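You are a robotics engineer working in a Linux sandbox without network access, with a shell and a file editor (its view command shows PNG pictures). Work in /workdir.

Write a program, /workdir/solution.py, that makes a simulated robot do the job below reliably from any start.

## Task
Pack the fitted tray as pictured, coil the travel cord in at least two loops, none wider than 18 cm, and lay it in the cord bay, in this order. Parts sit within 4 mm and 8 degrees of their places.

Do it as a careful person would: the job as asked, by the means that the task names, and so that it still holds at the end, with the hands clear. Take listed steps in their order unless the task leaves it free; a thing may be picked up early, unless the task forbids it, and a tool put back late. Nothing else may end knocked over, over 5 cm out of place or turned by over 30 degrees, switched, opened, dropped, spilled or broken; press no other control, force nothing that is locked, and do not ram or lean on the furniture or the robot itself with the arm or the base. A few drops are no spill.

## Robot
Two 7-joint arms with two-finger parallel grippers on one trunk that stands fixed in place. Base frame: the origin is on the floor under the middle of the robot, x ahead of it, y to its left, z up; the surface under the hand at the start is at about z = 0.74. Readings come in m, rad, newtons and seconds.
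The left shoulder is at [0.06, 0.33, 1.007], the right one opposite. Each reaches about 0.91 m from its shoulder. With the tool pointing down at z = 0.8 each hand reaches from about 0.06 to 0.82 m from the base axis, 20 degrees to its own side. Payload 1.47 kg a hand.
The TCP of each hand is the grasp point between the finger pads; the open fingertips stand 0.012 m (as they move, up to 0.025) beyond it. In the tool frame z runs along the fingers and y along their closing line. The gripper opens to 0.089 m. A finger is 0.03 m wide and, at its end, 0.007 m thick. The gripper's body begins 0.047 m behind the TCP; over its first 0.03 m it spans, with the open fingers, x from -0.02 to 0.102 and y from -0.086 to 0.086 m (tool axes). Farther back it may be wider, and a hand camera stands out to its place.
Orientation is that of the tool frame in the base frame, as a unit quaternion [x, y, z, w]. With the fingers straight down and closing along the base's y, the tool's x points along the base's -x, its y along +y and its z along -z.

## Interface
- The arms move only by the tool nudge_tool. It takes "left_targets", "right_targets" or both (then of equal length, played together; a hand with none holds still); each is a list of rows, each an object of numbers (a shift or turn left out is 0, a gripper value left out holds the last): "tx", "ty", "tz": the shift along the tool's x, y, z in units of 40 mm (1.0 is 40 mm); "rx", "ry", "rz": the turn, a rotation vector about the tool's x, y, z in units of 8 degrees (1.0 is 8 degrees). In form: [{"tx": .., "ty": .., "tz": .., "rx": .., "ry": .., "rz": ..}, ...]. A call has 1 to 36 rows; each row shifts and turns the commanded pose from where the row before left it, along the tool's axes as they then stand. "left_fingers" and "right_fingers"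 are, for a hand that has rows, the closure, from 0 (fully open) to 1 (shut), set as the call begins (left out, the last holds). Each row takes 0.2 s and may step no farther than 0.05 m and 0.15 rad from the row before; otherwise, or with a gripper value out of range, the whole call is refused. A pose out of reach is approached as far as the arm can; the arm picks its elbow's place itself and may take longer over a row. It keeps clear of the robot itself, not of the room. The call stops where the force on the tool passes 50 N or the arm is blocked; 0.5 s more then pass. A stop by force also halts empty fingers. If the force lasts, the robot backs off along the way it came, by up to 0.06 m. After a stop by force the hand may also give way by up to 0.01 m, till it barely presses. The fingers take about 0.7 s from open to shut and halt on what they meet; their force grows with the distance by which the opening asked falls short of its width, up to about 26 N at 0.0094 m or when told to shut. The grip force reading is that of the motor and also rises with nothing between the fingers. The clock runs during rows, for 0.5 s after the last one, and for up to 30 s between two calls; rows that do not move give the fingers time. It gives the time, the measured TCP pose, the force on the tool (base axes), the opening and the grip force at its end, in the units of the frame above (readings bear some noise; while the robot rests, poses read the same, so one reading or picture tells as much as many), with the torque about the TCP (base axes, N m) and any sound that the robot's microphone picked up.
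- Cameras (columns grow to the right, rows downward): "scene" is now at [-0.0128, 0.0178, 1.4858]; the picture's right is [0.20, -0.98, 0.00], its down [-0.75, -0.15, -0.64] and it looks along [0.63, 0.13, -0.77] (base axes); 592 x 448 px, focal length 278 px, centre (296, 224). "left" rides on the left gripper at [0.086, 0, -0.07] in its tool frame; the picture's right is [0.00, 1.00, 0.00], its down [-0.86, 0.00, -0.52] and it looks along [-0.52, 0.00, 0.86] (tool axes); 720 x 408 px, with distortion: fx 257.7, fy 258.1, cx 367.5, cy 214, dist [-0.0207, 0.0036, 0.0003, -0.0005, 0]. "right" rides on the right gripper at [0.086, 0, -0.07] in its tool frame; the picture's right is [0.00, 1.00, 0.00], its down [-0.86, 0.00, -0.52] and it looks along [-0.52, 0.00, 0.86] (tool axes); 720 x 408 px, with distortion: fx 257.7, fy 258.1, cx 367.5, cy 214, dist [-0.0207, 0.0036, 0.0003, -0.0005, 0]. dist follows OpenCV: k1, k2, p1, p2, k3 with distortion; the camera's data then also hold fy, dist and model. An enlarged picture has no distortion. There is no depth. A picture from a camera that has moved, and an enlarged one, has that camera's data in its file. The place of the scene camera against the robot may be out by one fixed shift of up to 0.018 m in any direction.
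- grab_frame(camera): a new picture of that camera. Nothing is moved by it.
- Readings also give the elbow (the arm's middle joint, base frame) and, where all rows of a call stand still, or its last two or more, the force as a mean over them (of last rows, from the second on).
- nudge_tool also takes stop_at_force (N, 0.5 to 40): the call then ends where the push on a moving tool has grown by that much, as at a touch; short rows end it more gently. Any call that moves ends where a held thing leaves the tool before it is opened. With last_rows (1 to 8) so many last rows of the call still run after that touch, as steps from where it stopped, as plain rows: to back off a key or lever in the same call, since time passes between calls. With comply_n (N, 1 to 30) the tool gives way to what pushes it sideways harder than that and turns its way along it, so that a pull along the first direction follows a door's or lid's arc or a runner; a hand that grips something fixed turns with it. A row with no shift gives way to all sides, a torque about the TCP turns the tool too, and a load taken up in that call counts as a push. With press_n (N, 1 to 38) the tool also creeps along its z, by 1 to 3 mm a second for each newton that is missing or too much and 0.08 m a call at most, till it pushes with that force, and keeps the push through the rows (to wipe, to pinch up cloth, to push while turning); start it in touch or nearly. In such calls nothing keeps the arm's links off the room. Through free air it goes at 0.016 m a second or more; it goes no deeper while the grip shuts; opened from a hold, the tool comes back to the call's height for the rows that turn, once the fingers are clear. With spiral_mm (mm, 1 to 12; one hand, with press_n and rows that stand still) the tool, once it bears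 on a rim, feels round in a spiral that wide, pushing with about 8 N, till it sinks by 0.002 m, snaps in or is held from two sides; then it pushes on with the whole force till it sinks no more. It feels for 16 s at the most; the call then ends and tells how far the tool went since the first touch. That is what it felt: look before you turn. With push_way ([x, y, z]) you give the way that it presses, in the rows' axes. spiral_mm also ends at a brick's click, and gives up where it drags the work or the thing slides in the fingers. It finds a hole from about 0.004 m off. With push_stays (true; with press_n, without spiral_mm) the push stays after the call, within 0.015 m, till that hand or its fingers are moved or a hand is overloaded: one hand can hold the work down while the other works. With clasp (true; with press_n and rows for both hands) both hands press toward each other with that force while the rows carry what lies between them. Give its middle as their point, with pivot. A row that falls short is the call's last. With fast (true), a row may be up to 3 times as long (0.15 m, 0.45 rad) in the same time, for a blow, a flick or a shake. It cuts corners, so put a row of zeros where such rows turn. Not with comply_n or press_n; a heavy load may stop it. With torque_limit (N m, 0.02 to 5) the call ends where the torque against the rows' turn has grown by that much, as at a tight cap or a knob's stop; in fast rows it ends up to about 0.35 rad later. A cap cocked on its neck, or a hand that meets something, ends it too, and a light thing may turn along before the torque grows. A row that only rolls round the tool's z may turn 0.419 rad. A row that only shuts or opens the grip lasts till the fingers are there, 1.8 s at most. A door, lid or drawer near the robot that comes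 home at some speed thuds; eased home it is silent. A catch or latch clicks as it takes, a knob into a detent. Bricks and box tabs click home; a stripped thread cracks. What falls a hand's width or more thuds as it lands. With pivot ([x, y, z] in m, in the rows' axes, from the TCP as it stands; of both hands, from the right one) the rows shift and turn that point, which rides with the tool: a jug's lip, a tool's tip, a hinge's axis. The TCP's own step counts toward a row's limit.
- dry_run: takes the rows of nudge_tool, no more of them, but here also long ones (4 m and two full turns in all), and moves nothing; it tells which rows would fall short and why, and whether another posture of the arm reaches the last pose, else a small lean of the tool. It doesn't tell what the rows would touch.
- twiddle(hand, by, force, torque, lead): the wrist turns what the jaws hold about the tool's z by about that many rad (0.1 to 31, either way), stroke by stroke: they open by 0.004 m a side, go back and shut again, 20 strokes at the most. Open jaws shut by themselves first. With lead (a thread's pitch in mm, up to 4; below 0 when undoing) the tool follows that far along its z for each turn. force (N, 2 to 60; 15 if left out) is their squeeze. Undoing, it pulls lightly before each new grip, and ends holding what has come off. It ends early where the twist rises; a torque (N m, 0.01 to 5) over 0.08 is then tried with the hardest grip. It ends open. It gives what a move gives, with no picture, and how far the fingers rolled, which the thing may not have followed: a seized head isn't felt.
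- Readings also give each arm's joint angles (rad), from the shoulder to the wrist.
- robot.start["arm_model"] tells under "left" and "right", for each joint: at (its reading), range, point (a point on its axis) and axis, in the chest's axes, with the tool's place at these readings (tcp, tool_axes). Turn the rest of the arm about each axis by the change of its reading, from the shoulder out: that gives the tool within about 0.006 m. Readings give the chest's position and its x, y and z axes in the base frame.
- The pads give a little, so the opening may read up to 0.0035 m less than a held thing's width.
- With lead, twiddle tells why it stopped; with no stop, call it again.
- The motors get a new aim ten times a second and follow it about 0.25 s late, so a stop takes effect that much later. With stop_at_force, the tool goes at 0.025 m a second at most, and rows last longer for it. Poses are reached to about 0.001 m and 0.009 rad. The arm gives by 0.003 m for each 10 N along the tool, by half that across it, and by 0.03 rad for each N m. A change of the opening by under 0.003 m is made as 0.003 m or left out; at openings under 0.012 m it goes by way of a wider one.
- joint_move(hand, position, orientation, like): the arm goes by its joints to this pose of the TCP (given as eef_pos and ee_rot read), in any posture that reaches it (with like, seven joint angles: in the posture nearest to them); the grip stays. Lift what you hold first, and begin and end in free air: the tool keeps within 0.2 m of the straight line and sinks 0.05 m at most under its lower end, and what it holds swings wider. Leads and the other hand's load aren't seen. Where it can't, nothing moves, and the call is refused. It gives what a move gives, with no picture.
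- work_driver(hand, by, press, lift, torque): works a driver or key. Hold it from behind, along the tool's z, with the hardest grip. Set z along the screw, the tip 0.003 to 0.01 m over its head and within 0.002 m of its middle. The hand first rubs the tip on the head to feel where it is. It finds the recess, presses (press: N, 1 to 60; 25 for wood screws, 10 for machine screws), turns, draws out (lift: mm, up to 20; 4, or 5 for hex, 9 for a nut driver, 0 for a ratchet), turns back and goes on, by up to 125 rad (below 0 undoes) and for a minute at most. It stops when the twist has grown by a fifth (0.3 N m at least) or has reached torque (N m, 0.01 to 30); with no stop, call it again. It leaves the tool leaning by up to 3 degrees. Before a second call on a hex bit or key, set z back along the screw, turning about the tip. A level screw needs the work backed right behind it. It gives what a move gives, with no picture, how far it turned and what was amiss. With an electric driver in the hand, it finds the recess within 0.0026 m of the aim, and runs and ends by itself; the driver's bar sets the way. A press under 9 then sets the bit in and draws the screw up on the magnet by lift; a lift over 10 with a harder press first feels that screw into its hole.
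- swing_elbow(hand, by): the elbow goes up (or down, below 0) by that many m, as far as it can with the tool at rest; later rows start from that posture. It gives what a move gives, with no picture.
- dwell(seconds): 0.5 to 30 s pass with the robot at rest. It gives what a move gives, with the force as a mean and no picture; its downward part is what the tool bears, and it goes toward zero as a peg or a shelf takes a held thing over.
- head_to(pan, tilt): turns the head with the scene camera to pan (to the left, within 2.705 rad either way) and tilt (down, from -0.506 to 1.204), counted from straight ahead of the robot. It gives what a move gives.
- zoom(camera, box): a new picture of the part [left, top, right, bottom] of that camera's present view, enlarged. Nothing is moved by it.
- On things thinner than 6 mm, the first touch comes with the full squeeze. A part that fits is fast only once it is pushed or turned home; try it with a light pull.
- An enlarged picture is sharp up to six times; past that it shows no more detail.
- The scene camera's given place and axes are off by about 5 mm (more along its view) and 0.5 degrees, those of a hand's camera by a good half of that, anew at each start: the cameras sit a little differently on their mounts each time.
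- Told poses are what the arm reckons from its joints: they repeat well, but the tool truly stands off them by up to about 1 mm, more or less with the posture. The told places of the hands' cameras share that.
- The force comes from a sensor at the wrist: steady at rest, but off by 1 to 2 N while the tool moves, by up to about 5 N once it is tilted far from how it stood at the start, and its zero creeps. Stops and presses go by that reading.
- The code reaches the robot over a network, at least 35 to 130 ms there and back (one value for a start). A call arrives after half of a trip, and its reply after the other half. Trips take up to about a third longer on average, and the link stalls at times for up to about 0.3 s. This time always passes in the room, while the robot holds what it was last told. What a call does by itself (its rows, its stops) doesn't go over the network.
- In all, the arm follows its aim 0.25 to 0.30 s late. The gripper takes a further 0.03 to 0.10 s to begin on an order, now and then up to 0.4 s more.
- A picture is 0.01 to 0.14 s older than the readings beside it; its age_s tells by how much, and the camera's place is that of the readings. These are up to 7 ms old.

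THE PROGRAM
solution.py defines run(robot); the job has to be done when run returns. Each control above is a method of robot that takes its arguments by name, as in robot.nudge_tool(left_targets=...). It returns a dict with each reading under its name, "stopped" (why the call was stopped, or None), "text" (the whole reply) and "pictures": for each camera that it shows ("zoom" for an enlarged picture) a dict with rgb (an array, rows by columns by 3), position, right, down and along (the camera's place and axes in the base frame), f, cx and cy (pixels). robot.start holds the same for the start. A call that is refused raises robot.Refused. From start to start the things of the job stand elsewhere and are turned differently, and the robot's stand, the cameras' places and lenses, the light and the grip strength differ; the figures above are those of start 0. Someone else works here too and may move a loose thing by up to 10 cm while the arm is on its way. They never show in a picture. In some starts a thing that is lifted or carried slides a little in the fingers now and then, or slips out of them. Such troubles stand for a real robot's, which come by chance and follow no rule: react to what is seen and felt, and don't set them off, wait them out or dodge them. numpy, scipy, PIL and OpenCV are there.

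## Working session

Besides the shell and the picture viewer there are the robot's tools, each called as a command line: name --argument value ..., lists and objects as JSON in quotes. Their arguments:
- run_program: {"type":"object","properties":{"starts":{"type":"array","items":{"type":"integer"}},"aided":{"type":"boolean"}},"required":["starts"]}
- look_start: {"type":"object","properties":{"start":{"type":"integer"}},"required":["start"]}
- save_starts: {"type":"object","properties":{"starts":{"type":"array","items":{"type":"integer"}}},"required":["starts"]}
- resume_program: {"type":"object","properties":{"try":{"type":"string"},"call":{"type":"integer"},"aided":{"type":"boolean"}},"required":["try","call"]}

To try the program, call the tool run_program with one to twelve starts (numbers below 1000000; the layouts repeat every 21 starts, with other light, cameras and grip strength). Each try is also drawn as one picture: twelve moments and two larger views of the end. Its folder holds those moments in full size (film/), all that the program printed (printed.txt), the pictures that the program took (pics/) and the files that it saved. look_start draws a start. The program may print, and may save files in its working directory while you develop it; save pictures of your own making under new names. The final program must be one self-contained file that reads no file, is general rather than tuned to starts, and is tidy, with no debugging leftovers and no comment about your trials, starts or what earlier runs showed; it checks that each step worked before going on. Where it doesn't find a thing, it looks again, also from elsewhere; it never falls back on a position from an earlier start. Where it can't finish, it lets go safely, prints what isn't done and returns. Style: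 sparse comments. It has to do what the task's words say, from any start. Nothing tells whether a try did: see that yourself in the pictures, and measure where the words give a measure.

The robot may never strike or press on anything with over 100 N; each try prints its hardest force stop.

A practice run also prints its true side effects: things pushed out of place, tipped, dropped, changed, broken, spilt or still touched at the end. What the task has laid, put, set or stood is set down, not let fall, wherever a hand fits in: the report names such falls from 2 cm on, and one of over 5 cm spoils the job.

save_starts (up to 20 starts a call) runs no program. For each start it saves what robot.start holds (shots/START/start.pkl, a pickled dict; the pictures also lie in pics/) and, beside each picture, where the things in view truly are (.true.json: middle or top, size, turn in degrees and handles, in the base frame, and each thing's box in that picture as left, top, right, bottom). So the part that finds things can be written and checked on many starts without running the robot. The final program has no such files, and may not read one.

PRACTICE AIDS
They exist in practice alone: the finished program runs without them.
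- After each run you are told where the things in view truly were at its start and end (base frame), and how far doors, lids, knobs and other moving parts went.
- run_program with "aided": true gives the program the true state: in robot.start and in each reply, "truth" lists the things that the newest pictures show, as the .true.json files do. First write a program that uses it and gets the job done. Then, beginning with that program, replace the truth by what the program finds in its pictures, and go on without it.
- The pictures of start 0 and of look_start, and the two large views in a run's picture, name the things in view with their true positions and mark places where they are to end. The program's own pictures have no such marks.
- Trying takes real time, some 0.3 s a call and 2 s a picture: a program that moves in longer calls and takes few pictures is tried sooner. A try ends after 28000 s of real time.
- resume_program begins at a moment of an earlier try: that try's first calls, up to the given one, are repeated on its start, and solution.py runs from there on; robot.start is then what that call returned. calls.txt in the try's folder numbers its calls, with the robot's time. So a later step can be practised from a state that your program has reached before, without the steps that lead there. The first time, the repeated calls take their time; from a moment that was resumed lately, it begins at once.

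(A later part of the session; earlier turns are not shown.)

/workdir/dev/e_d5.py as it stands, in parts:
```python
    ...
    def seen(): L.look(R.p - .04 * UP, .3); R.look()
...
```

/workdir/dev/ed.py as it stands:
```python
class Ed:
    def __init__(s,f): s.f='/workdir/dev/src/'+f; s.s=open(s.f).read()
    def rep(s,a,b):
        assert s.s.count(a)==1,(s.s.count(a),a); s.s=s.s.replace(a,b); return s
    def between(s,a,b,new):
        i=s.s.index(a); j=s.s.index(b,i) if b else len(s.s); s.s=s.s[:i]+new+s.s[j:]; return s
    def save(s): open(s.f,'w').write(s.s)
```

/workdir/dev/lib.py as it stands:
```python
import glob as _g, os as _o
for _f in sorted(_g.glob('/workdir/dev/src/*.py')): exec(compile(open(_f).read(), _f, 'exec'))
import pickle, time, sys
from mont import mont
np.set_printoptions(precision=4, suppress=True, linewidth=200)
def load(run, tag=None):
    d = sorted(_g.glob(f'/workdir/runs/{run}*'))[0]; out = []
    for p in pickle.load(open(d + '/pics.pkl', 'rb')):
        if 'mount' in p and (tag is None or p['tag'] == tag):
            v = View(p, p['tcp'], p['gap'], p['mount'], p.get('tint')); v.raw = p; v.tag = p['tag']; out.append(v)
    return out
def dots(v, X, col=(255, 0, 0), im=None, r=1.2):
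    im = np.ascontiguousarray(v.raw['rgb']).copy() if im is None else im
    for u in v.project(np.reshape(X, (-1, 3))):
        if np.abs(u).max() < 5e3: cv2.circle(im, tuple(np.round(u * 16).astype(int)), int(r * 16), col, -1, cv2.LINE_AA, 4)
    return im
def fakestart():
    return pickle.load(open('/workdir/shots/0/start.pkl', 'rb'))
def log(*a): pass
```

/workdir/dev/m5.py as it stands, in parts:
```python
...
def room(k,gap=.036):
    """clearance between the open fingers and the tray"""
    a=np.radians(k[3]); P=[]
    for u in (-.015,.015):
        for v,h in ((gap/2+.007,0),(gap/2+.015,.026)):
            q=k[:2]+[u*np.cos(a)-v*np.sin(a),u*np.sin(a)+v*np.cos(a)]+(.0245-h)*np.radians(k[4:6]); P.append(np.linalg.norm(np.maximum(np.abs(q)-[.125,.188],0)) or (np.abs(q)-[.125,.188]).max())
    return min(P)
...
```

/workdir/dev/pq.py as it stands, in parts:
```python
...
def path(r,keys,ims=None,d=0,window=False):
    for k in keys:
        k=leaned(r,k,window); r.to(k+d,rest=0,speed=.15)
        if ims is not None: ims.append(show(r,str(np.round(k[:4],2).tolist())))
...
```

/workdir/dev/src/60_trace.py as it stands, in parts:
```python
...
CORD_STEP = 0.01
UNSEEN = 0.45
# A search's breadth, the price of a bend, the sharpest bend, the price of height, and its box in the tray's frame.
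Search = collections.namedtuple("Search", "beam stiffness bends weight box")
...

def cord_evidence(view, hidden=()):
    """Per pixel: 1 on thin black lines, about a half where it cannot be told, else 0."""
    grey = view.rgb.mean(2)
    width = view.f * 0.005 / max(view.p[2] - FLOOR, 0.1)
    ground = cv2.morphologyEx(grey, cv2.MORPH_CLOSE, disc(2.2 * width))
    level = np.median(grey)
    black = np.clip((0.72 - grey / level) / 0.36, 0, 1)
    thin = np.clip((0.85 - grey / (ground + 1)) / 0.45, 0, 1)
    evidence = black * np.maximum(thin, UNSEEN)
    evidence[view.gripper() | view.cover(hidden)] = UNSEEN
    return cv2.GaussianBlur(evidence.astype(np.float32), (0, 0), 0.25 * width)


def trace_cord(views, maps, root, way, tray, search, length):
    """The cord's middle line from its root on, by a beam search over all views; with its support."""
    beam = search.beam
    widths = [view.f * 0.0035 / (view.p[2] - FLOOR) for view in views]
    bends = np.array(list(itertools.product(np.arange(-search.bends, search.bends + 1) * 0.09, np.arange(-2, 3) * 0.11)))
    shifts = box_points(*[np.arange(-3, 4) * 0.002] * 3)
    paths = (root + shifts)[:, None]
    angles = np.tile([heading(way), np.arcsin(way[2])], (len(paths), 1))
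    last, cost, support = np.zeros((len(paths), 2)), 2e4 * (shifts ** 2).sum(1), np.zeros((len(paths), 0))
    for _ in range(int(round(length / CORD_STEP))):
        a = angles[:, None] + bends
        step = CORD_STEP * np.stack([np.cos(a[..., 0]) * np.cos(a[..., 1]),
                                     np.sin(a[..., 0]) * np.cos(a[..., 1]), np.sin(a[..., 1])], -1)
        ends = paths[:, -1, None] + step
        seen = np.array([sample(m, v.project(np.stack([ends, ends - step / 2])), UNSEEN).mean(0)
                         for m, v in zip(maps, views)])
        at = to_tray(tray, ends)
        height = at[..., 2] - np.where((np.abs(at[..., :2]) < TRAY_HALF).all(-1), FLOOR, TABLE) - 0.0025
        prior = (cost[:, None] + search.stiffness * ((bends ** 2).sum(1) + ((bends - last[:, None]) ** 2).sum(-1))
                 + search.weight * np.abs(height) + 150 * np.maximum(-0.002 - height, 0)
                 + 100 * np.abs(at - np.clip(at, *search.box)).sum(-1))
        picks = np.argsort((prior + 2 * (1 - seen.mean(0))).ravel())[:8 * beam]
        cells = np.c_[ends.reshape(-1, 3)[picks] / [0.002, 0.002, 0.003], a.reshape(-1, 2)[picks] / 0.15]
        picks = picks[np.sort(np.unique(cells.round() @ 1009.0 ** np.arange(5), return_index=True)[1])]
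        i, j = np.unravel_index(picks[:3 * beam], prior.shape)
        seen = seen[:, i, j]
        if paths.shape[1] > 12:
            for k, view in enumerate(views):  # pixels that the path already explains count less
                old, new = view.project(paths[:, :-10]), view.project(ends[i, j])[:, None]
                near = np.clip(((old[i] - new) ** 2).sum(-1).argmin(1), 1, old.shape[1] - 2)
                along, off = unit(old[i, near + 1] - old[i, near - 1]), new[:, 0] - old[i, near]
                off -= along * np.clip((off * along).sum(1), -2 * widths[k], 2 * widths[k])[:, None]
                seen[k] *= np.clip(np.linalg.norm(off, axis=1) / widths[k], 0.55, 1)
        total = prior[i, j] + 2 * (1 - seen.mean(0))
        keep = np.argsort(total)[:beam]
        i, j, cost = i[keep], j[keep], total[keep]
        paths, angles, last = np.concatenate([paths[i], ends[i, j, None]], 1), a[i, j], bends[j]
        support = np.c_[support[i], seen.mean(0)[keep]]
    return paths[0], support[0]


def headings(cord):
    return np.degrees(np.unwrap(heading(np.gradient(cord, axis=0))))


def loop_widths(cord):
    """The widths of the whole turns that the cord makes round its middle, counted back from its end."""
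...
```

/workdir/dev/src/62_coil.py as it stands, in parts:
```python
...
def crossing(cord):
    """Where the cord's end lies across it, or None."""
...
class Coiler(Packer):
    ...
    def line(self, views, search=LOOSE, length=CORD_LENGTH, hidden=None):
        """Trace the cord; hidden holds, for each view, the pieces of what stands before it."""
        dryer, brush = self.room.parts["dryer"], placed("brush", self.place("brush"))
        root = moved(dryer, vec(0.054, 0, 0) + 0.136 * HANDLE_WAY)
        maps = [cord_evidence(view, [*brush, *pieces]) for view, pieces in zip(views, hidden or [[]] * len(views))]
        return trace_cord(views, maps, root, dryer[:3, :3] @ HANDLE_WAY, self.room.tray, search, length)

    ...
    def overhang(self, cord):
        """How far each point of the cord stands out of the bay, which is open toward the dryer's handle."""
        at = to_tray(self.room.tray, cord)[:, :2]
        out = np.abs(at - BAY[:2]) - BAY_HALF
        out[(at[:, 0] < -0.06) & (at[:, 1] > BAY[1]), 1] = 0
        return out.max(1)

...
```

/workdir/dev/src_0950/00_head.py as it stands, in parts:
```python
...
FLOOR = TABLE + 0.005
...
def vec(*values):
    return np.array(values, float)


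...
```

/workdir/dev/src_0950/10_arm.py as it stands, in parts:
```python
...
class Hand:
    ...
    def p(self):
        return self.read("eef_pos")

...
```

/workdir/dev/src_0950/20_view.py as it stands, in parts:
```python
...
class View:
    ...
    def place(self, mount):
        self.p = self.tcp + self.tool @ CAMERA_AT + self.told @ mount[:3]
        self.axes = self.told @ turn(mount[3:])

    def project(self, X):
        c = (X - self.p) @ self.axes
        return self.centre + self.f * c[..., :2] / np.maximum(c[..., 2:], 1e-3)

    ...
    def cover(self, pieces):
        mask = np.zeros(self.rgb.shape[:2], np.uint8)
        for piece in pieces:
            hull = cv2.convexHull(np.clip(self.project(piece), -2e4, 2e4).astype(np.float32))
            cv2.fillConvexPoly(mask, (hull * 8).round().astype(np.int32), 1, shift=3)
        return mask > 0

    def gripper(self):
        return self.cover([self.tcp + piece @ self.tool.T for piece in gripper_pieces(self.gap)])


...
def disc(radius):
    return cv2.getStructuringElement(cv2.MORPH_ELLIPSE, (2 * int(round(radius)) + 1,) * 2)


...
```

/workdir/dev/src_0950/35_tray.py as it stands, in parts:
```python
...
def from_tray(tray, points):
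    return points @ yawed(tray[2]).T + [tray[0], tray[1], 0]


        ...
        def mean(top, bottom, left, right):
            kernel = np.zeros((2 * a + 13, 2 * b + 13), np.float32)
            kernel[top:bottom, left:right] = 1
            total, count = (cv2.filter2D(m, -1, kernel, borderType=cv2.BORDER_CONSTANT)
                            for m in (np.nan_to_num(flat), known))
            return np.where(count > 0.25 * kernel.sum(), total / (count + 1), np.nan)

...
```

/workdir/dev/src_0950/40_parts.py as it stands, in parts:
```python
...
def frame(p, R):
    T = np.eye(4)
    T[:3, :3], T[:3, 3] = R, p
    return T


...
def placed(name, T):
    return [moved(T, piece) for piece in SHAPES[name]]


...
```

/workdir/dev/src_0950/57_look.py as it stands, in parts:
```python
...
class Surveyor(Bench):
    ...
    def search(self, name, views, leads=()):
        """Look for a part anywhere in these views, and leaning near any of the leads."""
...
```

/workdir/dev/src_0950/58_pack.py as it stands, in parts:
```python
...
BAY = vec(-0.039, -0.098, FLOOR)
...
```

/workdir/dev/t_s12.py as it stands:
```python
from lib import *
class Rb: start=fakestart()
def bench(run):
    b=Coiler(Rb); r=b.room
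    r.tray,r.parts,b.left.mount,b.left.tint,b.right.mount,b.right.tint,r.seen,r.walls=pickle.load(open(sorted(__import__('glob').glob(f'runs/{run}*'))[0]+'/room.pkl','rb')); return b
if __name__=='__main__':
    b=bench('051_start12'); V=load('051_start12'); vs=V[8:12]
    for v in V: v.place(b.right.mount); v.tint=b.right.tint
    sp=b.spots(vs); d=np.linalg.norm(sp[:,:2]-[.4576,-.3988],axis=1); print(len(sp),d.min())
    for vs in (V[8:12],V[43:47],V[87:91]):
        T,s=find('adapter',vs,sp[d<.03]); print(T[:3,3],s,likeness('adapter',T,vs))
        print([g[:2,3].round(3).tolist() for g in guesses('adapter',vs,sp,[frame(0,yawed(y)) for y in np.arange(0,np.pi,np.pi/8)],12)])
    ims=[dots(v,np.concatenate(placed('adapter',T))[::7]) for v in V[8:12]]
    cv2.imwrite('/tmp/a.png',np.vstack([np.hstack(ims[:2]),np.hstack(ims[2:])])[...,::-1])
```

View /tmp/a.png

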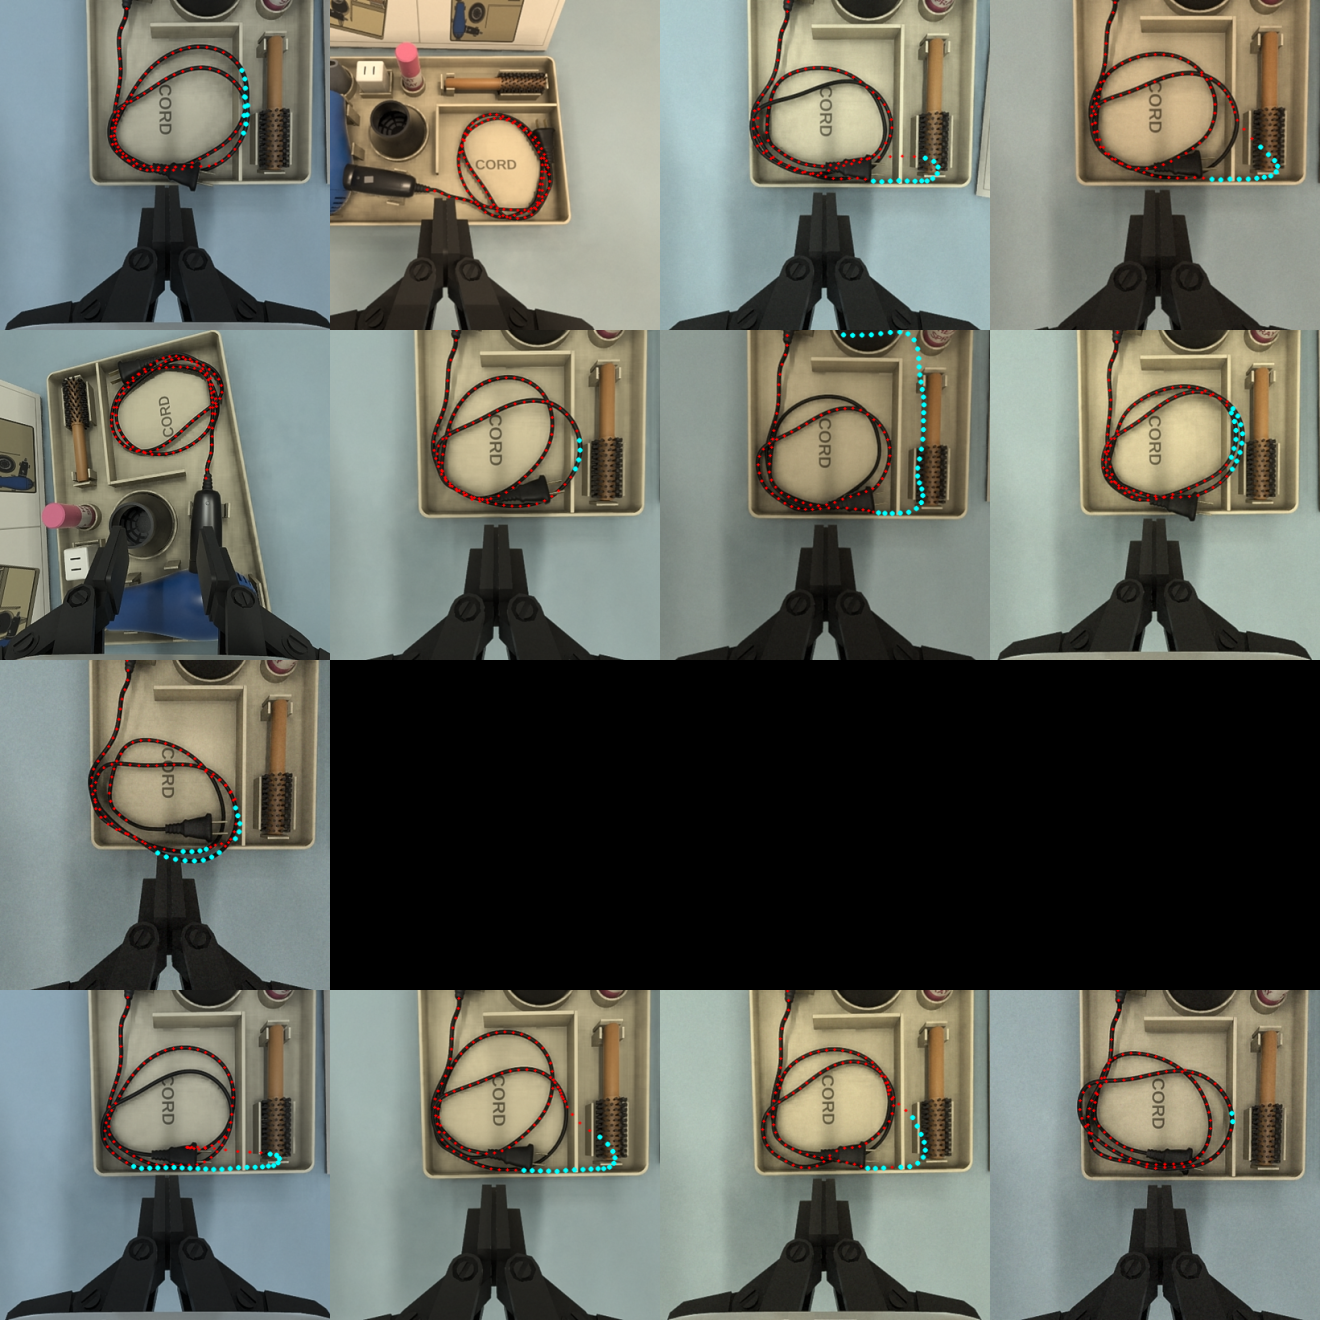

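```bash
cd /workdir; python3 - <<'E'
import sys; sys.path.insert(0,'dev')
from ed import Ed
e=Ed('60_trace.py')
e.between("# A search's breadth","def cord_evidence","""# A search's breadth, the price of a bend, the sharpest and the usual bend, the price of height, and its box in the tray's frame.
Search = collections.namedtuple("Search", "beam stiffness bends curl weight box")
LOOSE = Search(1200, 2.0, 4, 0, 3.5, vec((-0.5, -0.9, 0), (0.3, 0.5, 0.79)))
LIFTED = Search(2500, 2.0, 4, 0, 0.5, vec((-0.5, -0.9, 0), (0.3, 0.5, 0.815)))
COILED = Search(1200, 2.0, 4, 0.15, 2.0, vec((-0.16, -0.22, 0), (0.065, 0.01, 0.785)))


""")
e.rep("    for _ in range(int(round(length / CORD_STEP))):\n","    for n in range(int(round(length / CORD_STEP))):\n        odd = bends - [search.curl * (n > 12), 0]\n")
e.rep("((bends ** 2).sum(1) +","((odd ** 2).sum(1) +")
e.save()
E
cat > dev/t_z3.py <<'E'
from t_s12 import *
import glob, multiprocessing as mp
cases=[(r.split('/')[-1],t) for p in sys.argv[1].split(',') for r in sorted(glob.glob(f'runs/{p}*')) for t in sys.argv[2].split(',')]
S=eval(sys.argv[3]) if len(sys.argv)>3 else COILED
def one(c):
    run,tag=c; b=bench(run); V=load(run,tag)[:4]
    if not V: return None
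    cord,sup=b.line(V,S); o=b.overhang(cord)
    txt=f'{run[-7:]} {tag} sup {sup.mean():.2f} {sup.min():.2f} turns {np.ptp(headings(cord)[[0,-1]])/360:.2f} {np.array(loop_widths(cord)).round(3)} out {o.max():.4f} @{o.argmax()} z {cord[o.argmax(),2]:.3f} endz {cord[-1,2]:.3f}'
    v=V[0]; im=dots(v,cord,r=1.3); im=dots(v,cord[o>.0035],(0,255,255),im,2.5) if (o>.0035).any() else im
    u=v.project(from_tray(b.room.tray,BAY)).astype(int); h=int(im.shape[0]*.3); x0=max(0,min(u[0]-h,im.shape[1]-2*h)); y0=max(0,u[1]-h)
    im=cv2.resize(im[y0:y0+2*h,x0:x0+2*h],(270,270),interpolation=cv2.INTER_AREA); cv2.putText(im,run[-2:]+tag,(3,14),0,.5,(255,255,0),1); return txt,im
R=[r for r in mp.Pool(2).map(one,cases) if r]; print('\n'.join(r[0] for r in R)); ims=[r[1] for r in R]; c=min(6,len(ims))
while len(ims)%c: ims.append(ims[0]*0)
cv2.imwrite('/tmp/a.png',np.vstack([np.hstack(ims[i:i+c]) for i in range(0,len(ims),c)])[...,::-1])
E
OMP_NUM_THREADS=1 python3 dev/t_z3.py 055 z0,z1,z2,z3
```

```text
start25 z0 sup 0.47 0.00 turns 3.14 [0.079 0.075 0.177] out 0.0848 @21 z 0.741 endz 0.784
start26 z0 sup 0.89 0.55 turns 2.18 [0.157 0.168] out 0.0082 @37 z 0.773 endz 0.751
start26 z1 sup 0.89 0.53 turns 2.21 [0.152 0.164] out 0.0066 @24 z 0.747 endz 0.748
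start27 z0 sup 0.88 0.46 turns 2.29 [0.155 0.153] out 0.0000 @0 z 0.781 endz 0.748
start28 z0 sup 0.70 0.11 turns 1.82 [0.189 0.176] out 0.0426 @65 z 0.796 endz 0.785
start29 z0 sup 0.37 0.00 turns 2.32 [0.275] out 0.0450 @100 z 0.755 endz 0.759
start30 z0 sup 0.86 0.49 turns 2.25 [0.149 0.153] out 0.0019 @27 z 0.747 endz 0.747
start31 z0 sup 0.84 0.45 turns 2.25 [0.16  0.146] out 0.0038 @80 z 0.779 endz 0.772
start31 z1 sup 0.87 0.47 turns 2.28 [0.149 0.161] out 0.0038 @66 z 0.748 endz 0.748
start32 z0 sup 0.87 0.51 turns 2.28 [0.147 0.162] out 0.0000 @0 z 0.781 endz 0.749
start33 z0 sup 0.87 0.54 turns 2.28 [0.155 0.155] out 0.0078 @79 z 0.778 endz 0.753
start33 z1 sup 0.90 0.53 turns 2.23 [0.153 0.159] out 0.0034 @36 z 0.751 endz 0.749
start34 z0 sup 0.83 0.23 turns 2.02 [0.188 0.16 ] out 0.0258 @81 z 0.784 endz 0.746
start35 z0 sup 0.88 0.46 turns 2.23 [0.163 0.152] out 0.0148 @80 z 0.776 endz 0.769
start35 z1 sup 0.82 0.14 turns 1.99 [0.177 0.166] out 0.0261 @83 z 0.762 endz 0.747
start36 z0 sup 0.74 0.11 turns 1.96 [0.21  0.185] out 0.0254 @96 z 0.784 endz 0.775
start36 z1 sup 0.88 0.18 turns 2.25 [0.168 0.153] out 0.0035 @78 z 0.773 endz 0.776
start36 z2 sup 0.90 0.59 turns 2.28 [0.155 0.162] out 0.0040 @102 z 0.775 endz 0.783
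start36 z3 sup 0.90 0.51 turns 2.28 [0.154 0.164] out 0.0022 @102 z 0.764 endz 0.784
```

View /tmp/a.png

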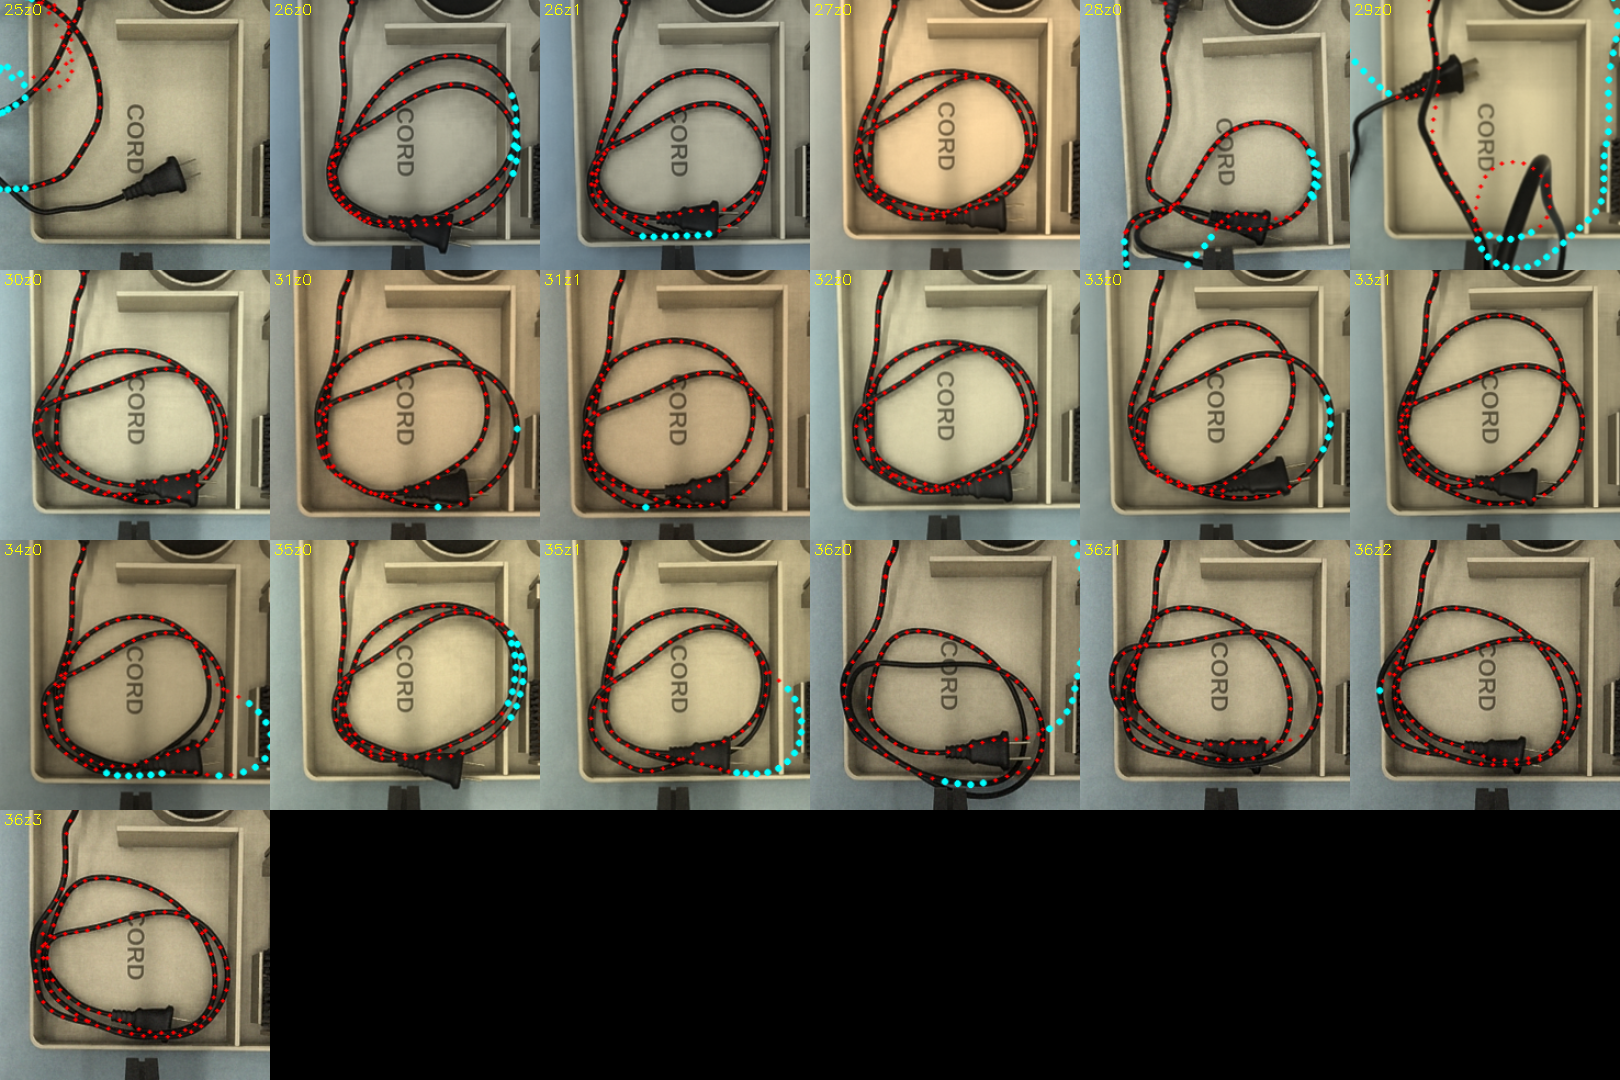

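```bash
cd /workdir; cat > /tmp/t.py <<'E'
import sys; sys.path.insert(0,'/workdir/dev')
from t_s12 import *
rows=[]
for run,tag in (('055_start34','z0'),('055_start35','z1')):
    b=bench(run); V=load(run,tag)[:4]; r=[]; r2=[]
    for v in V:
        m=cord_evidence(v,placed('brush',b.place('brush'))); u=v.project(from_tray(b.room.tray,BAY)).astype(int); h=140; x0=max(0,u[0]-h); y0=max(0,u[1]-h)
        f=lambda im: cv2.resize(im[y0:y0+2*h,x0:x0+2*h],(280,280))
        r+= [f(v.raw['rgb']), f(np.dstack([(m*255).astype(np.uint8)]*3))]
    rows.append(np.hstack(r[:6]))
    g=V[0].rgb.mean(2); print(np.median(g), np.percentile(g,[.5,2,5]))
cv2.imwrite('/tmp/a.png',np.vstack(rows)[...,::-1])
E
python3 /tmp/t.py
```

```text
131.5575 [13.0754 20.5108 25.7089]
160.80869 [16.7471 26.7297 33.4469]
```

View /tmp/a.png

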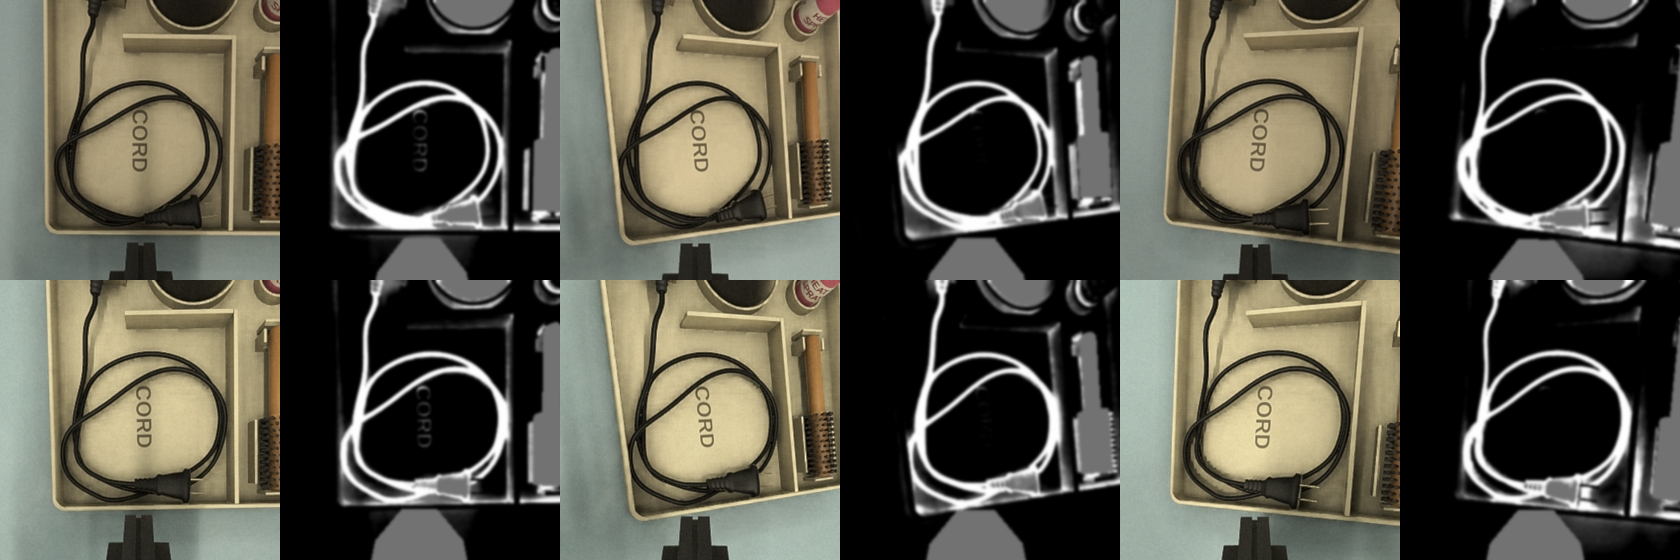

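```bash
cd /workdir; python3 - <<'E'
import sys; sys.path.insert(0,'dev')
from ed import Ed
e=Ed('60_trace.py')
e.between("# A search's breadth","def trace_cord",'''# A search's breadth, the price of a bend, the usual bend, the price of height, the grey that counts as black,
# the worth of a broad black patch, and its box in the tray's frame.
Search = collections.namedtuple("Search", "beam stiffness curl weight dark patch box")
LOOSE = Search(1200, 2.0, 0, 3.5, 0.36, UNSEEN, vec((-0.5, -0.9, 0), (0.3, 0.5, 0.79)))
LIFTED = Search(2500, 2.0, 0, 0.5, 0.36, UNSEEN, vec((-0.5, -0.9, 0), (0.3, 0.5, 0.815)))
COILED = Search(1500, 2.0, 0.15, 2.0, 0.23, 0.75, vec((-0.16, -0.22, 0), (0.065, 0.01, 0.79)))


def cord_evidence(view, search, hidden):
    """Per pixel: 1 on thin black lines, about a half where it cannot be told, else 0."""
    grey = view.rgb.mean(2)
    width = view.f * 0.005 / max(view.p[2] - FLOOR, 0.1)
    ground = cv2.morphologyEx(grey, cv2.MORPH_CLOSE, disc(2.2 * width))
    black = np.clip(2 - grey / np.median(grey) / search.dark, 0, 1)
    thin = np.clip((0.85 - grey / (ground + 1)) / 0.45, 0, 1)
    evidence = black * np.maximum(thin, search.patch)
    evidence[view.gripper() | view.cover(hidden)] = UNSEEN
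    return cv2.GaussianBlur(evidence.astype(np.float32), (0, 0), 0.25 * width)


''')
e.rep("np.arange(-search.bends, search.bends + 1)","np.arange(-4, 5)")
e.save()
Ed('62_coil.py').rep("cord_evidence(view, [*brush","cord_evidence(view, search, [*brush").save()
E
OMP_NUM_THREADS=1 python3 dev/t_z3.py 055,051 z0,z1,z2,z3,z
```

```text
start25 z0 sup 0.52 0.00 turns 1.83 [0.212] out 0.0894 @22 z 0.742 endz 0.790
start26 z0 sup 0.82 0.42 turns 2.23 [0.158 0.169] out 0.0085 @37 z 0.774 endz 0.747
start26 z1 sup 0.81 0.49 turns 2.22 [0.151 0.162] out 0.0064 @24 z 0.747 endz 0.752
start27 z0 sup 0.79 0.45 turns 2.28 [0.155 0.153] out 0.0000 @0 z 0.781 endz 0.752
start28 z0 sup 0.60 0.00 turns 1.91 [0.189 0.181] out 0.0401 @65 z 0.788 endz 0.784
start29 z0 sup 0.34 0.00 turns 2.13 [0.284] out 0.0457 @78 z 0.747 endz 0.745
start30 z0 sup 0.76 0.44 turns 2.28 [0.148 0.159] out 0.0016 @27 z 0.747 endz 0.778
start31 z0 sup 0.78 0.36 turns 2.25 [0.156 0.145] out 0.0033 @70 z 0.749 endz 0.755
start31 z1 sup 0.80 0.45 turns 2.28 [0.147 0.16 ] out 0.0047 @70 z 0.745 endz 0.759
start32 z0 sup 0.67 0.03 turns 1.83 [0.218] out 0.0240 @107 z 0.778 endz 0.784
start33 z0 sup 0.79 0.45 turns 2.26 [0.157 0.155] out 0.0078 @79 z 0.778 endz 0.749
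start33 z1 sup 0.82 0.30 turns 2.28 [0.142 0.166] out 0.0032 @25 z 0.747 endz 0.757
start34 z0 sup 0.69 0.10 turns 1.79 [0.223] out 0.0302 @83 z 0.769 endz 0.789
start35 z0 sup 0.79 0.49 turns 2.26 [0.164 0.151] out 0.0158 @80 z 0.775 endz 0.784
start35 z1 sup 0.77 0.46 turns 2.21 [0.149 0.166] out 0.0029 @64 z 0.752 endz 0.746
start36 z0 sup 0.69 0.11 turns 1.76 [0.219 0.192] out 0.0260 @82 z 0.773 endz 0.789
start36 z1 sup 0.81 0.19 turns 2.22 [0.168 0.153] out 0.0035 @101 z 0.773 endz 0.779
start36 z2 sup 0.81 0.42 turns 2.25 [0.154 0.165] out 0.0042 @103 z 0.776 endz 0.788
start36 z3 sup 0.82 0.53 turns 2.28 [0.155 0.164] out 0.0033 @102 z 0.768 endz 0.786
start16 z sup 0.81 0.45 turns 2.25 [0.159 0.161] out 0.0015 @58 z 0.774 endz 0.756
start19 z sup 0.61 0.00 turns 2.75 [0.09  0.118 0.238] out 0.0351 @35 z 0.772 endz 0.746
start22 z sup 0.81 0.23 turns 2.33 [0.159 0.157] out 0.0009 @57 z 0.772 endz 0.749
```

View /tmp/a.png

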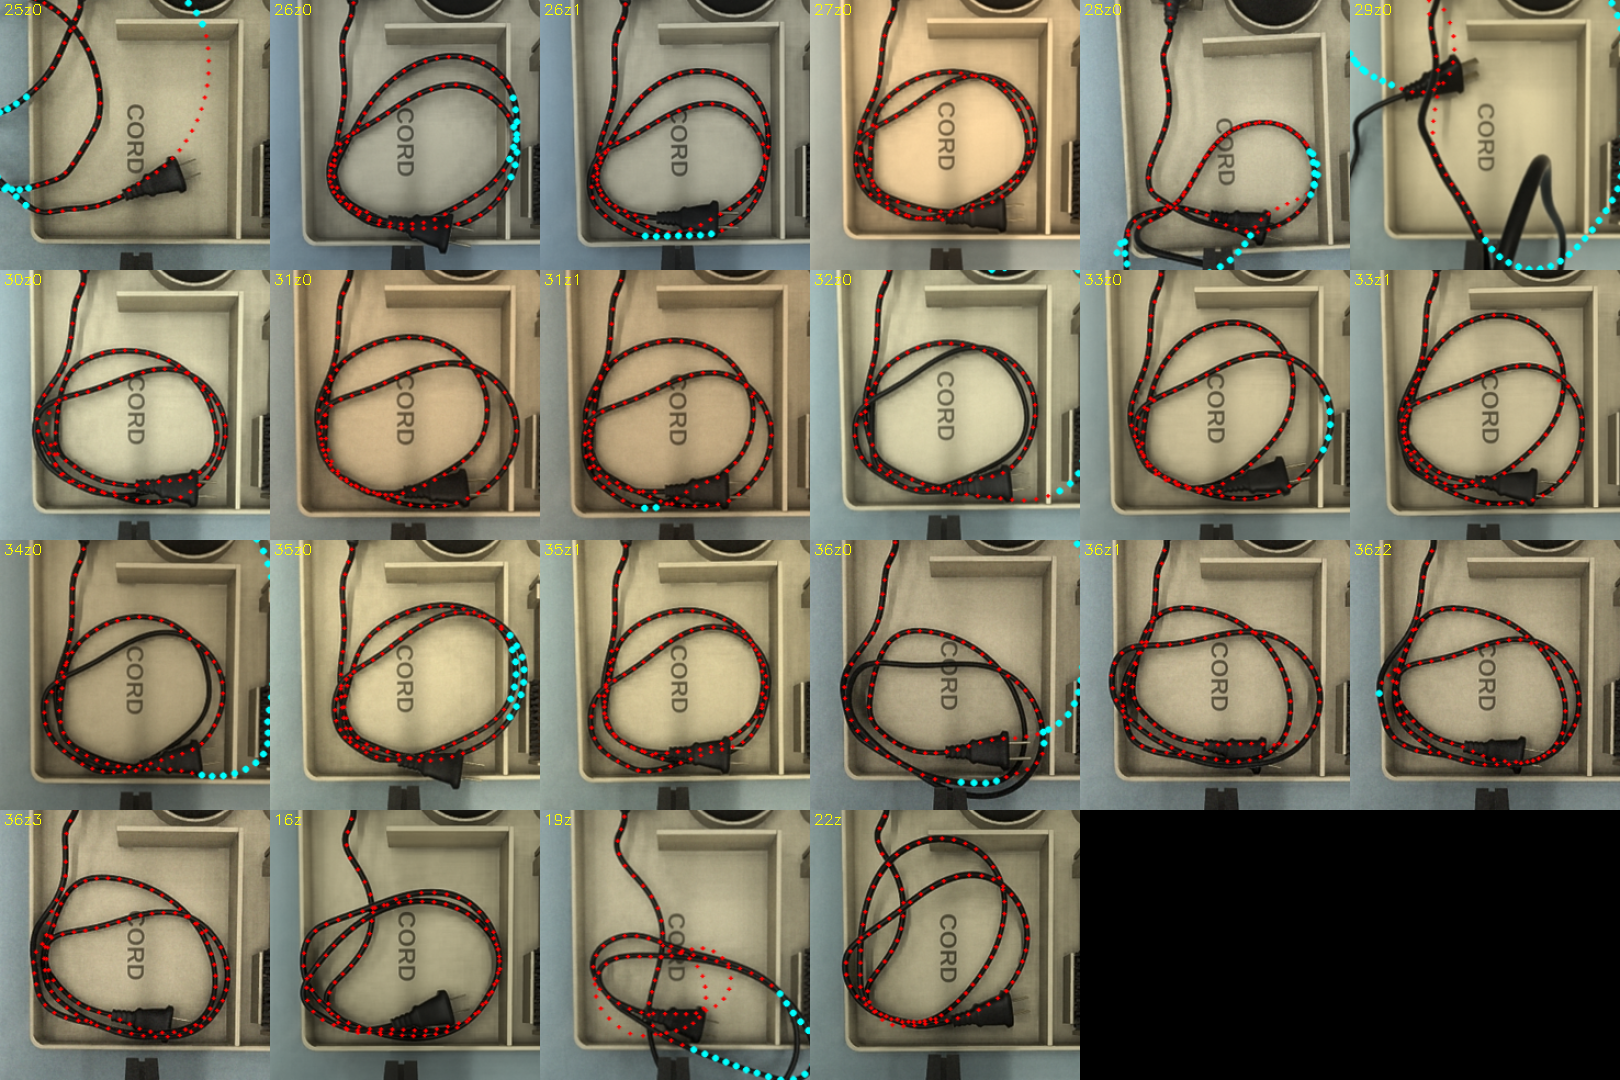

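```bash
cd /workdir; python3 - <<'E'
import sys; sys.path.insert(0,'dev')
from ed import Ed
e=Ed('60_trace.py')
e.rep("(prior + 2 * (1 - seen.mean(0))).ravel()","(prior + doubt(seen)).ravel()")
e.rep("prior[i, j] + 2 * (1 - seen.mean(0))","prior[i, j] + doubt(seen)")
e.rep("def trace_cord","""def doubt(seen):
    return 3 * ((1 - seen) ** 2).mean(0)


def trace_cord""")
e.save()
E
export OMP_NUM_THREADS=1; for S in "COILED" "COILED._replace(dark=.3,patch=.6)"; do echo $S; python3 dev/t_z3.py 055_start26,055_start27,055_start3 z0,z1,z2,z3 "$S" | cut -c6-; done
```

```text
COILED
26 z0 sup 0.81 0.43 turns 2.22 [0.154 0.172] out 0.0078 @39 z 0.772 endz 0.745
26 z1 sup 0.81 0.48 turns 2.21 [0.15  0.163] out 0.0059 @24 z 0.750 endz 0.748
27 z0 sup 0.79 0.41 turns 2.31 [0.155 0.156] out 0.0000 @0 z 0.781 endz 0.759
30 z0 sup 0.77 0.46 turns 2.26 [0.148 0.158] out 0.0034 @26 z 0.746 endz 0.762
31 z0 sup 0.76 0.48 turns 2.25 [0.158 0.149] out 0.0046 @71 z 0.747 endz 0.750
31 z1 sup 0.79 0.48 turns 2.28 [0.146 0.161] out 0.0028 @36 z 0.749 endz 0.765
32 z0 sup 0.79 0.42 turns 2.25 [0.153 0.147] out 0.0000 @0 z 0.781 endz 0.752
33 z0 sup 0.79 0.49 turns 2.26 [0.156 0.155] out 0.0070 @79 z 0.780 endz 0.749
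33 z1 sup 0.81 0.33 turns 2.28 [0.143 0.165] out 0.0041 @36 z 0.749 endz 0.752
34 z0 sup 0.69 0.07 turns 1.79 [0.226] out 0.0303 @84 z 0.773 endz 0.786
35 z0 sup 0.80 0.46 turns 2.23 [0.165 0.152] out 0.0166 @80 z 0.772 endz 0.777
35 z1 sup 0.78 0.43 turns 2.21 [0.15  0.166] out 0.0036 @82 z 0.751 endz 0.751
36 z0 sup 0.76 0.15 turns 2.16 [0.168 0.163] out 0.0107 @80 z 0.746 endz 0.784
36 z1 sup 0.81 0.28 turns 2.23 [0.166 0.154] out 0.0028 @79 z 0.776 endz 0.773
36 z2 sup 0.82 0.45 turns 2.25 [0.164 0.162] out 0.0032 @103 z 0.778 endz 0.785
36 z3 sup 0.82 0.42 turns 2.28 [0.154 0.166] out 0.0016 @102 z 0.770 endz 0.777
COILED._replace(dark=.3,patch=.6)
26 z0 sup 0.87 0.41 turns 2.21 [0.156 0.165] out 0.0094 @83 z 0.775 endz 0.750
26 z1 sup 0.86 0.46 turns 2.22 [0.153 0.163] out 0.0075 @24 z 0.748 endz 0.748
27 z0 sup 0.86 0.45 turns 2.26 [0.15  0.152] out 0.0000 @36 z 0.749 endz 0.751
30 z0 sup 0.84 0.52 turns 2.29 [0.15  0.154] out 0.0022 @27 z 0.746 endz 0.769
31 z0 sup 0.83 0.56 turns 2.23 [0.156 0.15 ] out 0.0051 @71 z 0.746 endz 0.748
31 z1 sup 0.85 0.54 turns 2.26 [0.149 0.158] out 0.0041 @70 z 0.749 endz 0.749
32 z0 sup 0.86 0.54 turns 2.25 [0.147 0.15 ] out 0.0001 @14 z 0.747 endz 0.749
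33 z0 sup 0.84 0.53 turns 2.26 [0.157 0.154] out 0.0075 @79 z 0.777 endz 0.749
33 z1 sup 0.89 0.60 turns 2.26 [0.158 0.154] out 0.0037 @26 z 0.749 endz 0.747
34 z0 sup 0.74 0.11 turns 1.78 [0.218] out 0.0268 @83 z 0.784 endz 0.789
35 z0 sup 0.87 0.44 turns 2.23 [0.16  0.155] out 0.0174 @81 z 0.770 endz 0.757
35 z1 sup 0.84 0.49 turns 2.22 [0.153 0.149] out 0.0034 @81 z 0.750 endz 0.752
36 z0 sup 0.74 0.11 turns 1.91 [0.212 0.198] out 0.0252 @82 z 0.787 endz 0.773
36 z1 sup 0.88 0.55 turns 2.21 [0.166 0.153] out 0.0037 @80 z 0.772 endz 0.775
36 z2 sup 0.87 0.54 turns 2.25 [0.163 0.161] out 0.0028 @103 z 0.780 endz 0.789
36 z3 sup 0.86 0.53 turns 2.26 [0.162 0.159] out 0.0010 @101 z 0.769 endz 0.782
```

```bash
cd /workdir; sed -i 's/COILED = Search(1500, 2.0, 0.15, 2.0, 0.23, 0.75,/COILED = Search(1500, 2.0, 0.15, 2.0, 0.3, 0.6,/' dev/src/60_trace.py; export OMP_NUM_THREADS=1; for S in "COILED._replace(box=vec((-.128,-.191,0),(.05,.01,.79)))" "COILED._replace(beam=4000)" "COILED._replace(stiffness=4)" "COILED._replace(weight=5)"; do echo $S; python3 dev/t_z3.py 055_start34,055_start36,055_start35,055_start32 z0 "$S" | cut -c6-; done; sed -i 's|/ \[0.002, 0.002, 0.003\], a.reshape(-1, 2)\[picks\] / 0.15\]|/ [0.0025, 0.0025, 0.005], a.reshape(-1, 2)[picks] / [0.18, 0.3]]|' dev/src/60_trace.py; echo coarse; python3 dev/t_z3.py 055_start34,055_start36,055_start35,055_start32 z0 | cut -c6-
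```

```text
COILED._replace(box=vec((-.128,-.191,0),(.05,.01,.79)))
34 z0 sup 0.80 0.16 turns 2.09 [0.173 0.164] out 0.0143 @82 z 0.788 endz 0.745
36 z0 sup 0.72 0.11 turns 2.01 [0.2   0.174] out 0.0251 @103 z 0.788 endz 0.775
35 z0 sup 0.86 0.46 turns 2.25 [0.156 0.155] out 0.0112 @80 z 0.782 endz 0.762
32 z0 sup 0.86 0.54 turns 2.25 [0.147 0.15 ] out 0.0001 @14 z 0.747 endz 0.749
COILED._replace(beam=4000)
34 z0 sup 0.85 0.49 turns 2.26 [0.154 0.156] out 0.0066 @67 z 0.745 endz 0.748
36 z0 sup 0.84 0.47 turns 2.19 [0.16  0.161] out 0.0046 @27 z 0.787 endz 0.784
35 z0 sup 0.87 0.44 turns 2.23 [0.161 0.155] out 0.0174 @81 z 0.770 endz 0.759
32 z0 sup 0.86 0.49 turns 2.33 [0.144 0.15 ] out 0.0001 @14 z 0.747 endz 0.745
COILED._replace(stiffness=4)
34 z0 sup 0.85 0.50 turns 2.25 [0.163 0.154] out 0.0045 @66 z 0.749 endz 0.750
36 z0 sup 0.72 0.11 turns 1.98 [0.21  0.193] out 0.0253 @82 z 0.781 endz 0.774
35 z0 sup 0.86 0.46 turns 2.28 [0.159 0.152] out 0.0164 @80 z 0.774 endz 0.758
32 z0 sup 0.85 0.47 turns 2.31 [0.153 0.152] out 0.0000 @0 z 0.781 endz 0.747
COILED._replace(weight=5)
34 z0 sup 0.85 0.50 turns 2.25 [0.152 0.153] out 0.0051 @66 z 0.747 endz 0.746
36 z0 sup 0.69 0.11 turns 1.76 [0.181 0.211] out 0.0285 @37 z 0.770 endz 0.748
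35 z0 sup 0.87 0.46 turns 2.22 [0.161 0.156] out 0.0170 @81 z 0.770 endz 0.749
32 z0 sup 0.86 0.44 turns 2.33 [0.139 0.162] out 0.0000 @0 z 0.781 endz 0.751
coarse
34 z0 sup 0.84 0.46 turns 2.29 [0.147 0.162] out 0.0040 @68 z 0.748 endz 0.748
36 z0 sup 0.83 0.41 turns 2.15 [0.162 0.162] out 0.0053 @28 z 0.781 endz 0.789
35 z0 sup 0.86 0.48 turns 2.21 [0.16  0.154] out 0.0154 @81 z 0.774 endz 0.752
32 z0 sup 0.84 0.51 turns 2.32 [0.143 0.15 ] out 0.0000 @14 z 0.747 endz 0.758
```

```bash
cd /workdir; sed -i 's/COILED = Search(1500,/COILED = Search(3000,/' dev/src/60_trace.py; export OMP_NUM_THREADS=1; time python3 dev/t_z3.py 055_start26,055_start3,051_start16,051_start22 z,z0,z1,z2,z3 | cut -c6-; cat > dev/t_c0.py <<'E'
from t_s12 import *
import glob, multiprocessing as mp
def one(c):
    run,tag=c; b=bench(run); V=load(run,tag)[:4]
    if not V: return None
    cord,sup=b.line(V); old=np.load(f'runs/{run}/trace_{tag}.npy'); x=crossing(cord); y=crossing(old)
    return f'{run[-2:]} {tag} sup {sup.mean():.2f} dev {np.linalg.norm(cord-old,axis=1).max():.4f} '+(f'{x.first:.3f}/{y.first:.3f} {x.tail:.3f}/{y.tail:.3f} {x.heading:.0f}/{y.heading:.0f} {np.linalg.norm((x.point-y.point)[:2]):.4f}' if x and y else '')
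print('\n'.join(r for r in mp.Pool(2).map(one,[(f'055_start{s}',t) for s in (27,32,36) for t in ('a0','c0')]+[(f'055_start{s}','c0') for s in (25,26,28,29,30,31,33,34,35)]) if r))
E
python3 dev/t_c0.py
```

```text
26 z0 sup 0.87 0.48 turns 2.19 [0.157 0.171] out 0.0082 @83 z 0.777 endz 0.749
26 z1 sup 0.85 0.52 turns 2.22 [0.152 0.166] out 0.0063 @25 z 0.747 endz 0.752
30 z0 sup 0.84 0.53 turns 2.29 [0.148 0.153] out 0.0029 @26 z 0.747 endz 0.772
31 z0 sup 0.83 0.51 turns 2.26 [0.156 0.147] out 0.0034 @79 z 0.777 endz 0.752
31 z1 sup 0.85 0.52 turns 2.28 [0.148 0.16 ] out 0.0039 @66 z 0.746 endz 0.773
32 z0 sup 0.85 0.50 turns 2.26 [0.164 0.153] out 0.0000 @101 z 0.756 endz 0.750
33 z0 sup 0.84 0.51 turns 2.28 [0.155 0.153] out 0.0080 @78 z 0.775 endz 0.751
33 z1 sup 0.87 0.55 turns 2.26 [0.156 0.163] out 0.0047 @81 z 0.749 endz 0.749
34 z0 sup 0.86 0.46 turns 2.26 [0.155 0.155] out 0.0052 @65 z 0.748 endz 0.747
35 z0 sup 0.86 0.48 turns 2.21 [0.16  0.154] out 0.0154 @81 z 0.774 endz 0.752
35 z1 sup 0.84 0.46 turns 2.26 [0.154 0.166] out 0.0040 @81 z 0.748 endz 0.747
36 z0 sup 0.84 0.49 turns 2.21 [0.163 0.164] out 0.0053 @28 z 0.781 endz 0.787
36 z1 sup 0.88 0.67 turns 2.25 [0.167 0.153] out 0.0033 @78 z 0.771 endz 0.779
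36 z2 sup 0.87 0.52 turns 2.25 [0.162 0.161] out 0.0028 @103 z 0.777 endz 0.788
36 z3 sup 0.87 0.52 turns 2.23 [0.154 0.167] out 0.0008 @61 z 0.746 endz 0.765
16 z sup 0.85 0.54 turns 2.28 [0.16  0.164] out 0.0026 @58 z 0.774 endz 0.746
22 z sup 0.86 0.53 turns 2.33 [0.157 0.16 ] out 0.0015 @100 z 0.770 endz 0.750
27 a0 sup 0.64 dev 0.0050 
27 c0 sup 0.64 dev 0.0073 0.625/0.633 0.058/0.052 -114/-118 0.0006
32 a0 sup 0.65 dev 0.0045 
32 c0 sup 0.64 dev 0.0044 0.627/0.627 0.054/0.054 -118/-119 0.0008
36 a0 sup 0.70 dev 0.0060 
36 c0 sup 0.70 dev 0.0049 0.623/0.623 0.056/0.058 -117/-118 0.0004
25 c0 sup 0.68 dev 0.0035 0.615/0.617 0.058/0.058 -119/-121 0.0008
26 c0 sup 0.66 dev 0.0044 0.615/0.619 0.048/0.044 -119/-121 0.0011
28 c0 sup 0.65 dev 0.0089 0.625/0.617 0.048/0.056 -120/-120 0.0006
29 c0 sup 0.58 dev 0.0057 0.609/0.607 0.056/0.056 -123/-121 0.0011
30 c0 sup 0.66 dev 0.0037 0.629/0.629 0.056/0.056 -118/-117 0.0013
31 c0 sup 0.67 dev 0.0048 0.623/0.627 0.054/0.054 -119/-119 0.0012
33 c0 sup 0.68 dev 0.0112 0.631/0.623 0.054/0.062 -118/-117 0.0010
34 c0 sup 0.66 dev 0.0068 0.631/0.627 0.056/0.062 -117/-119 0.0005
35 c0 sup 0.66 dev 0.0043 0.611/0.611 0.052/0.054 -122/-124 0.0010
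real	1m43.125s
user	2m47.319s
sys	0m3.410s
```

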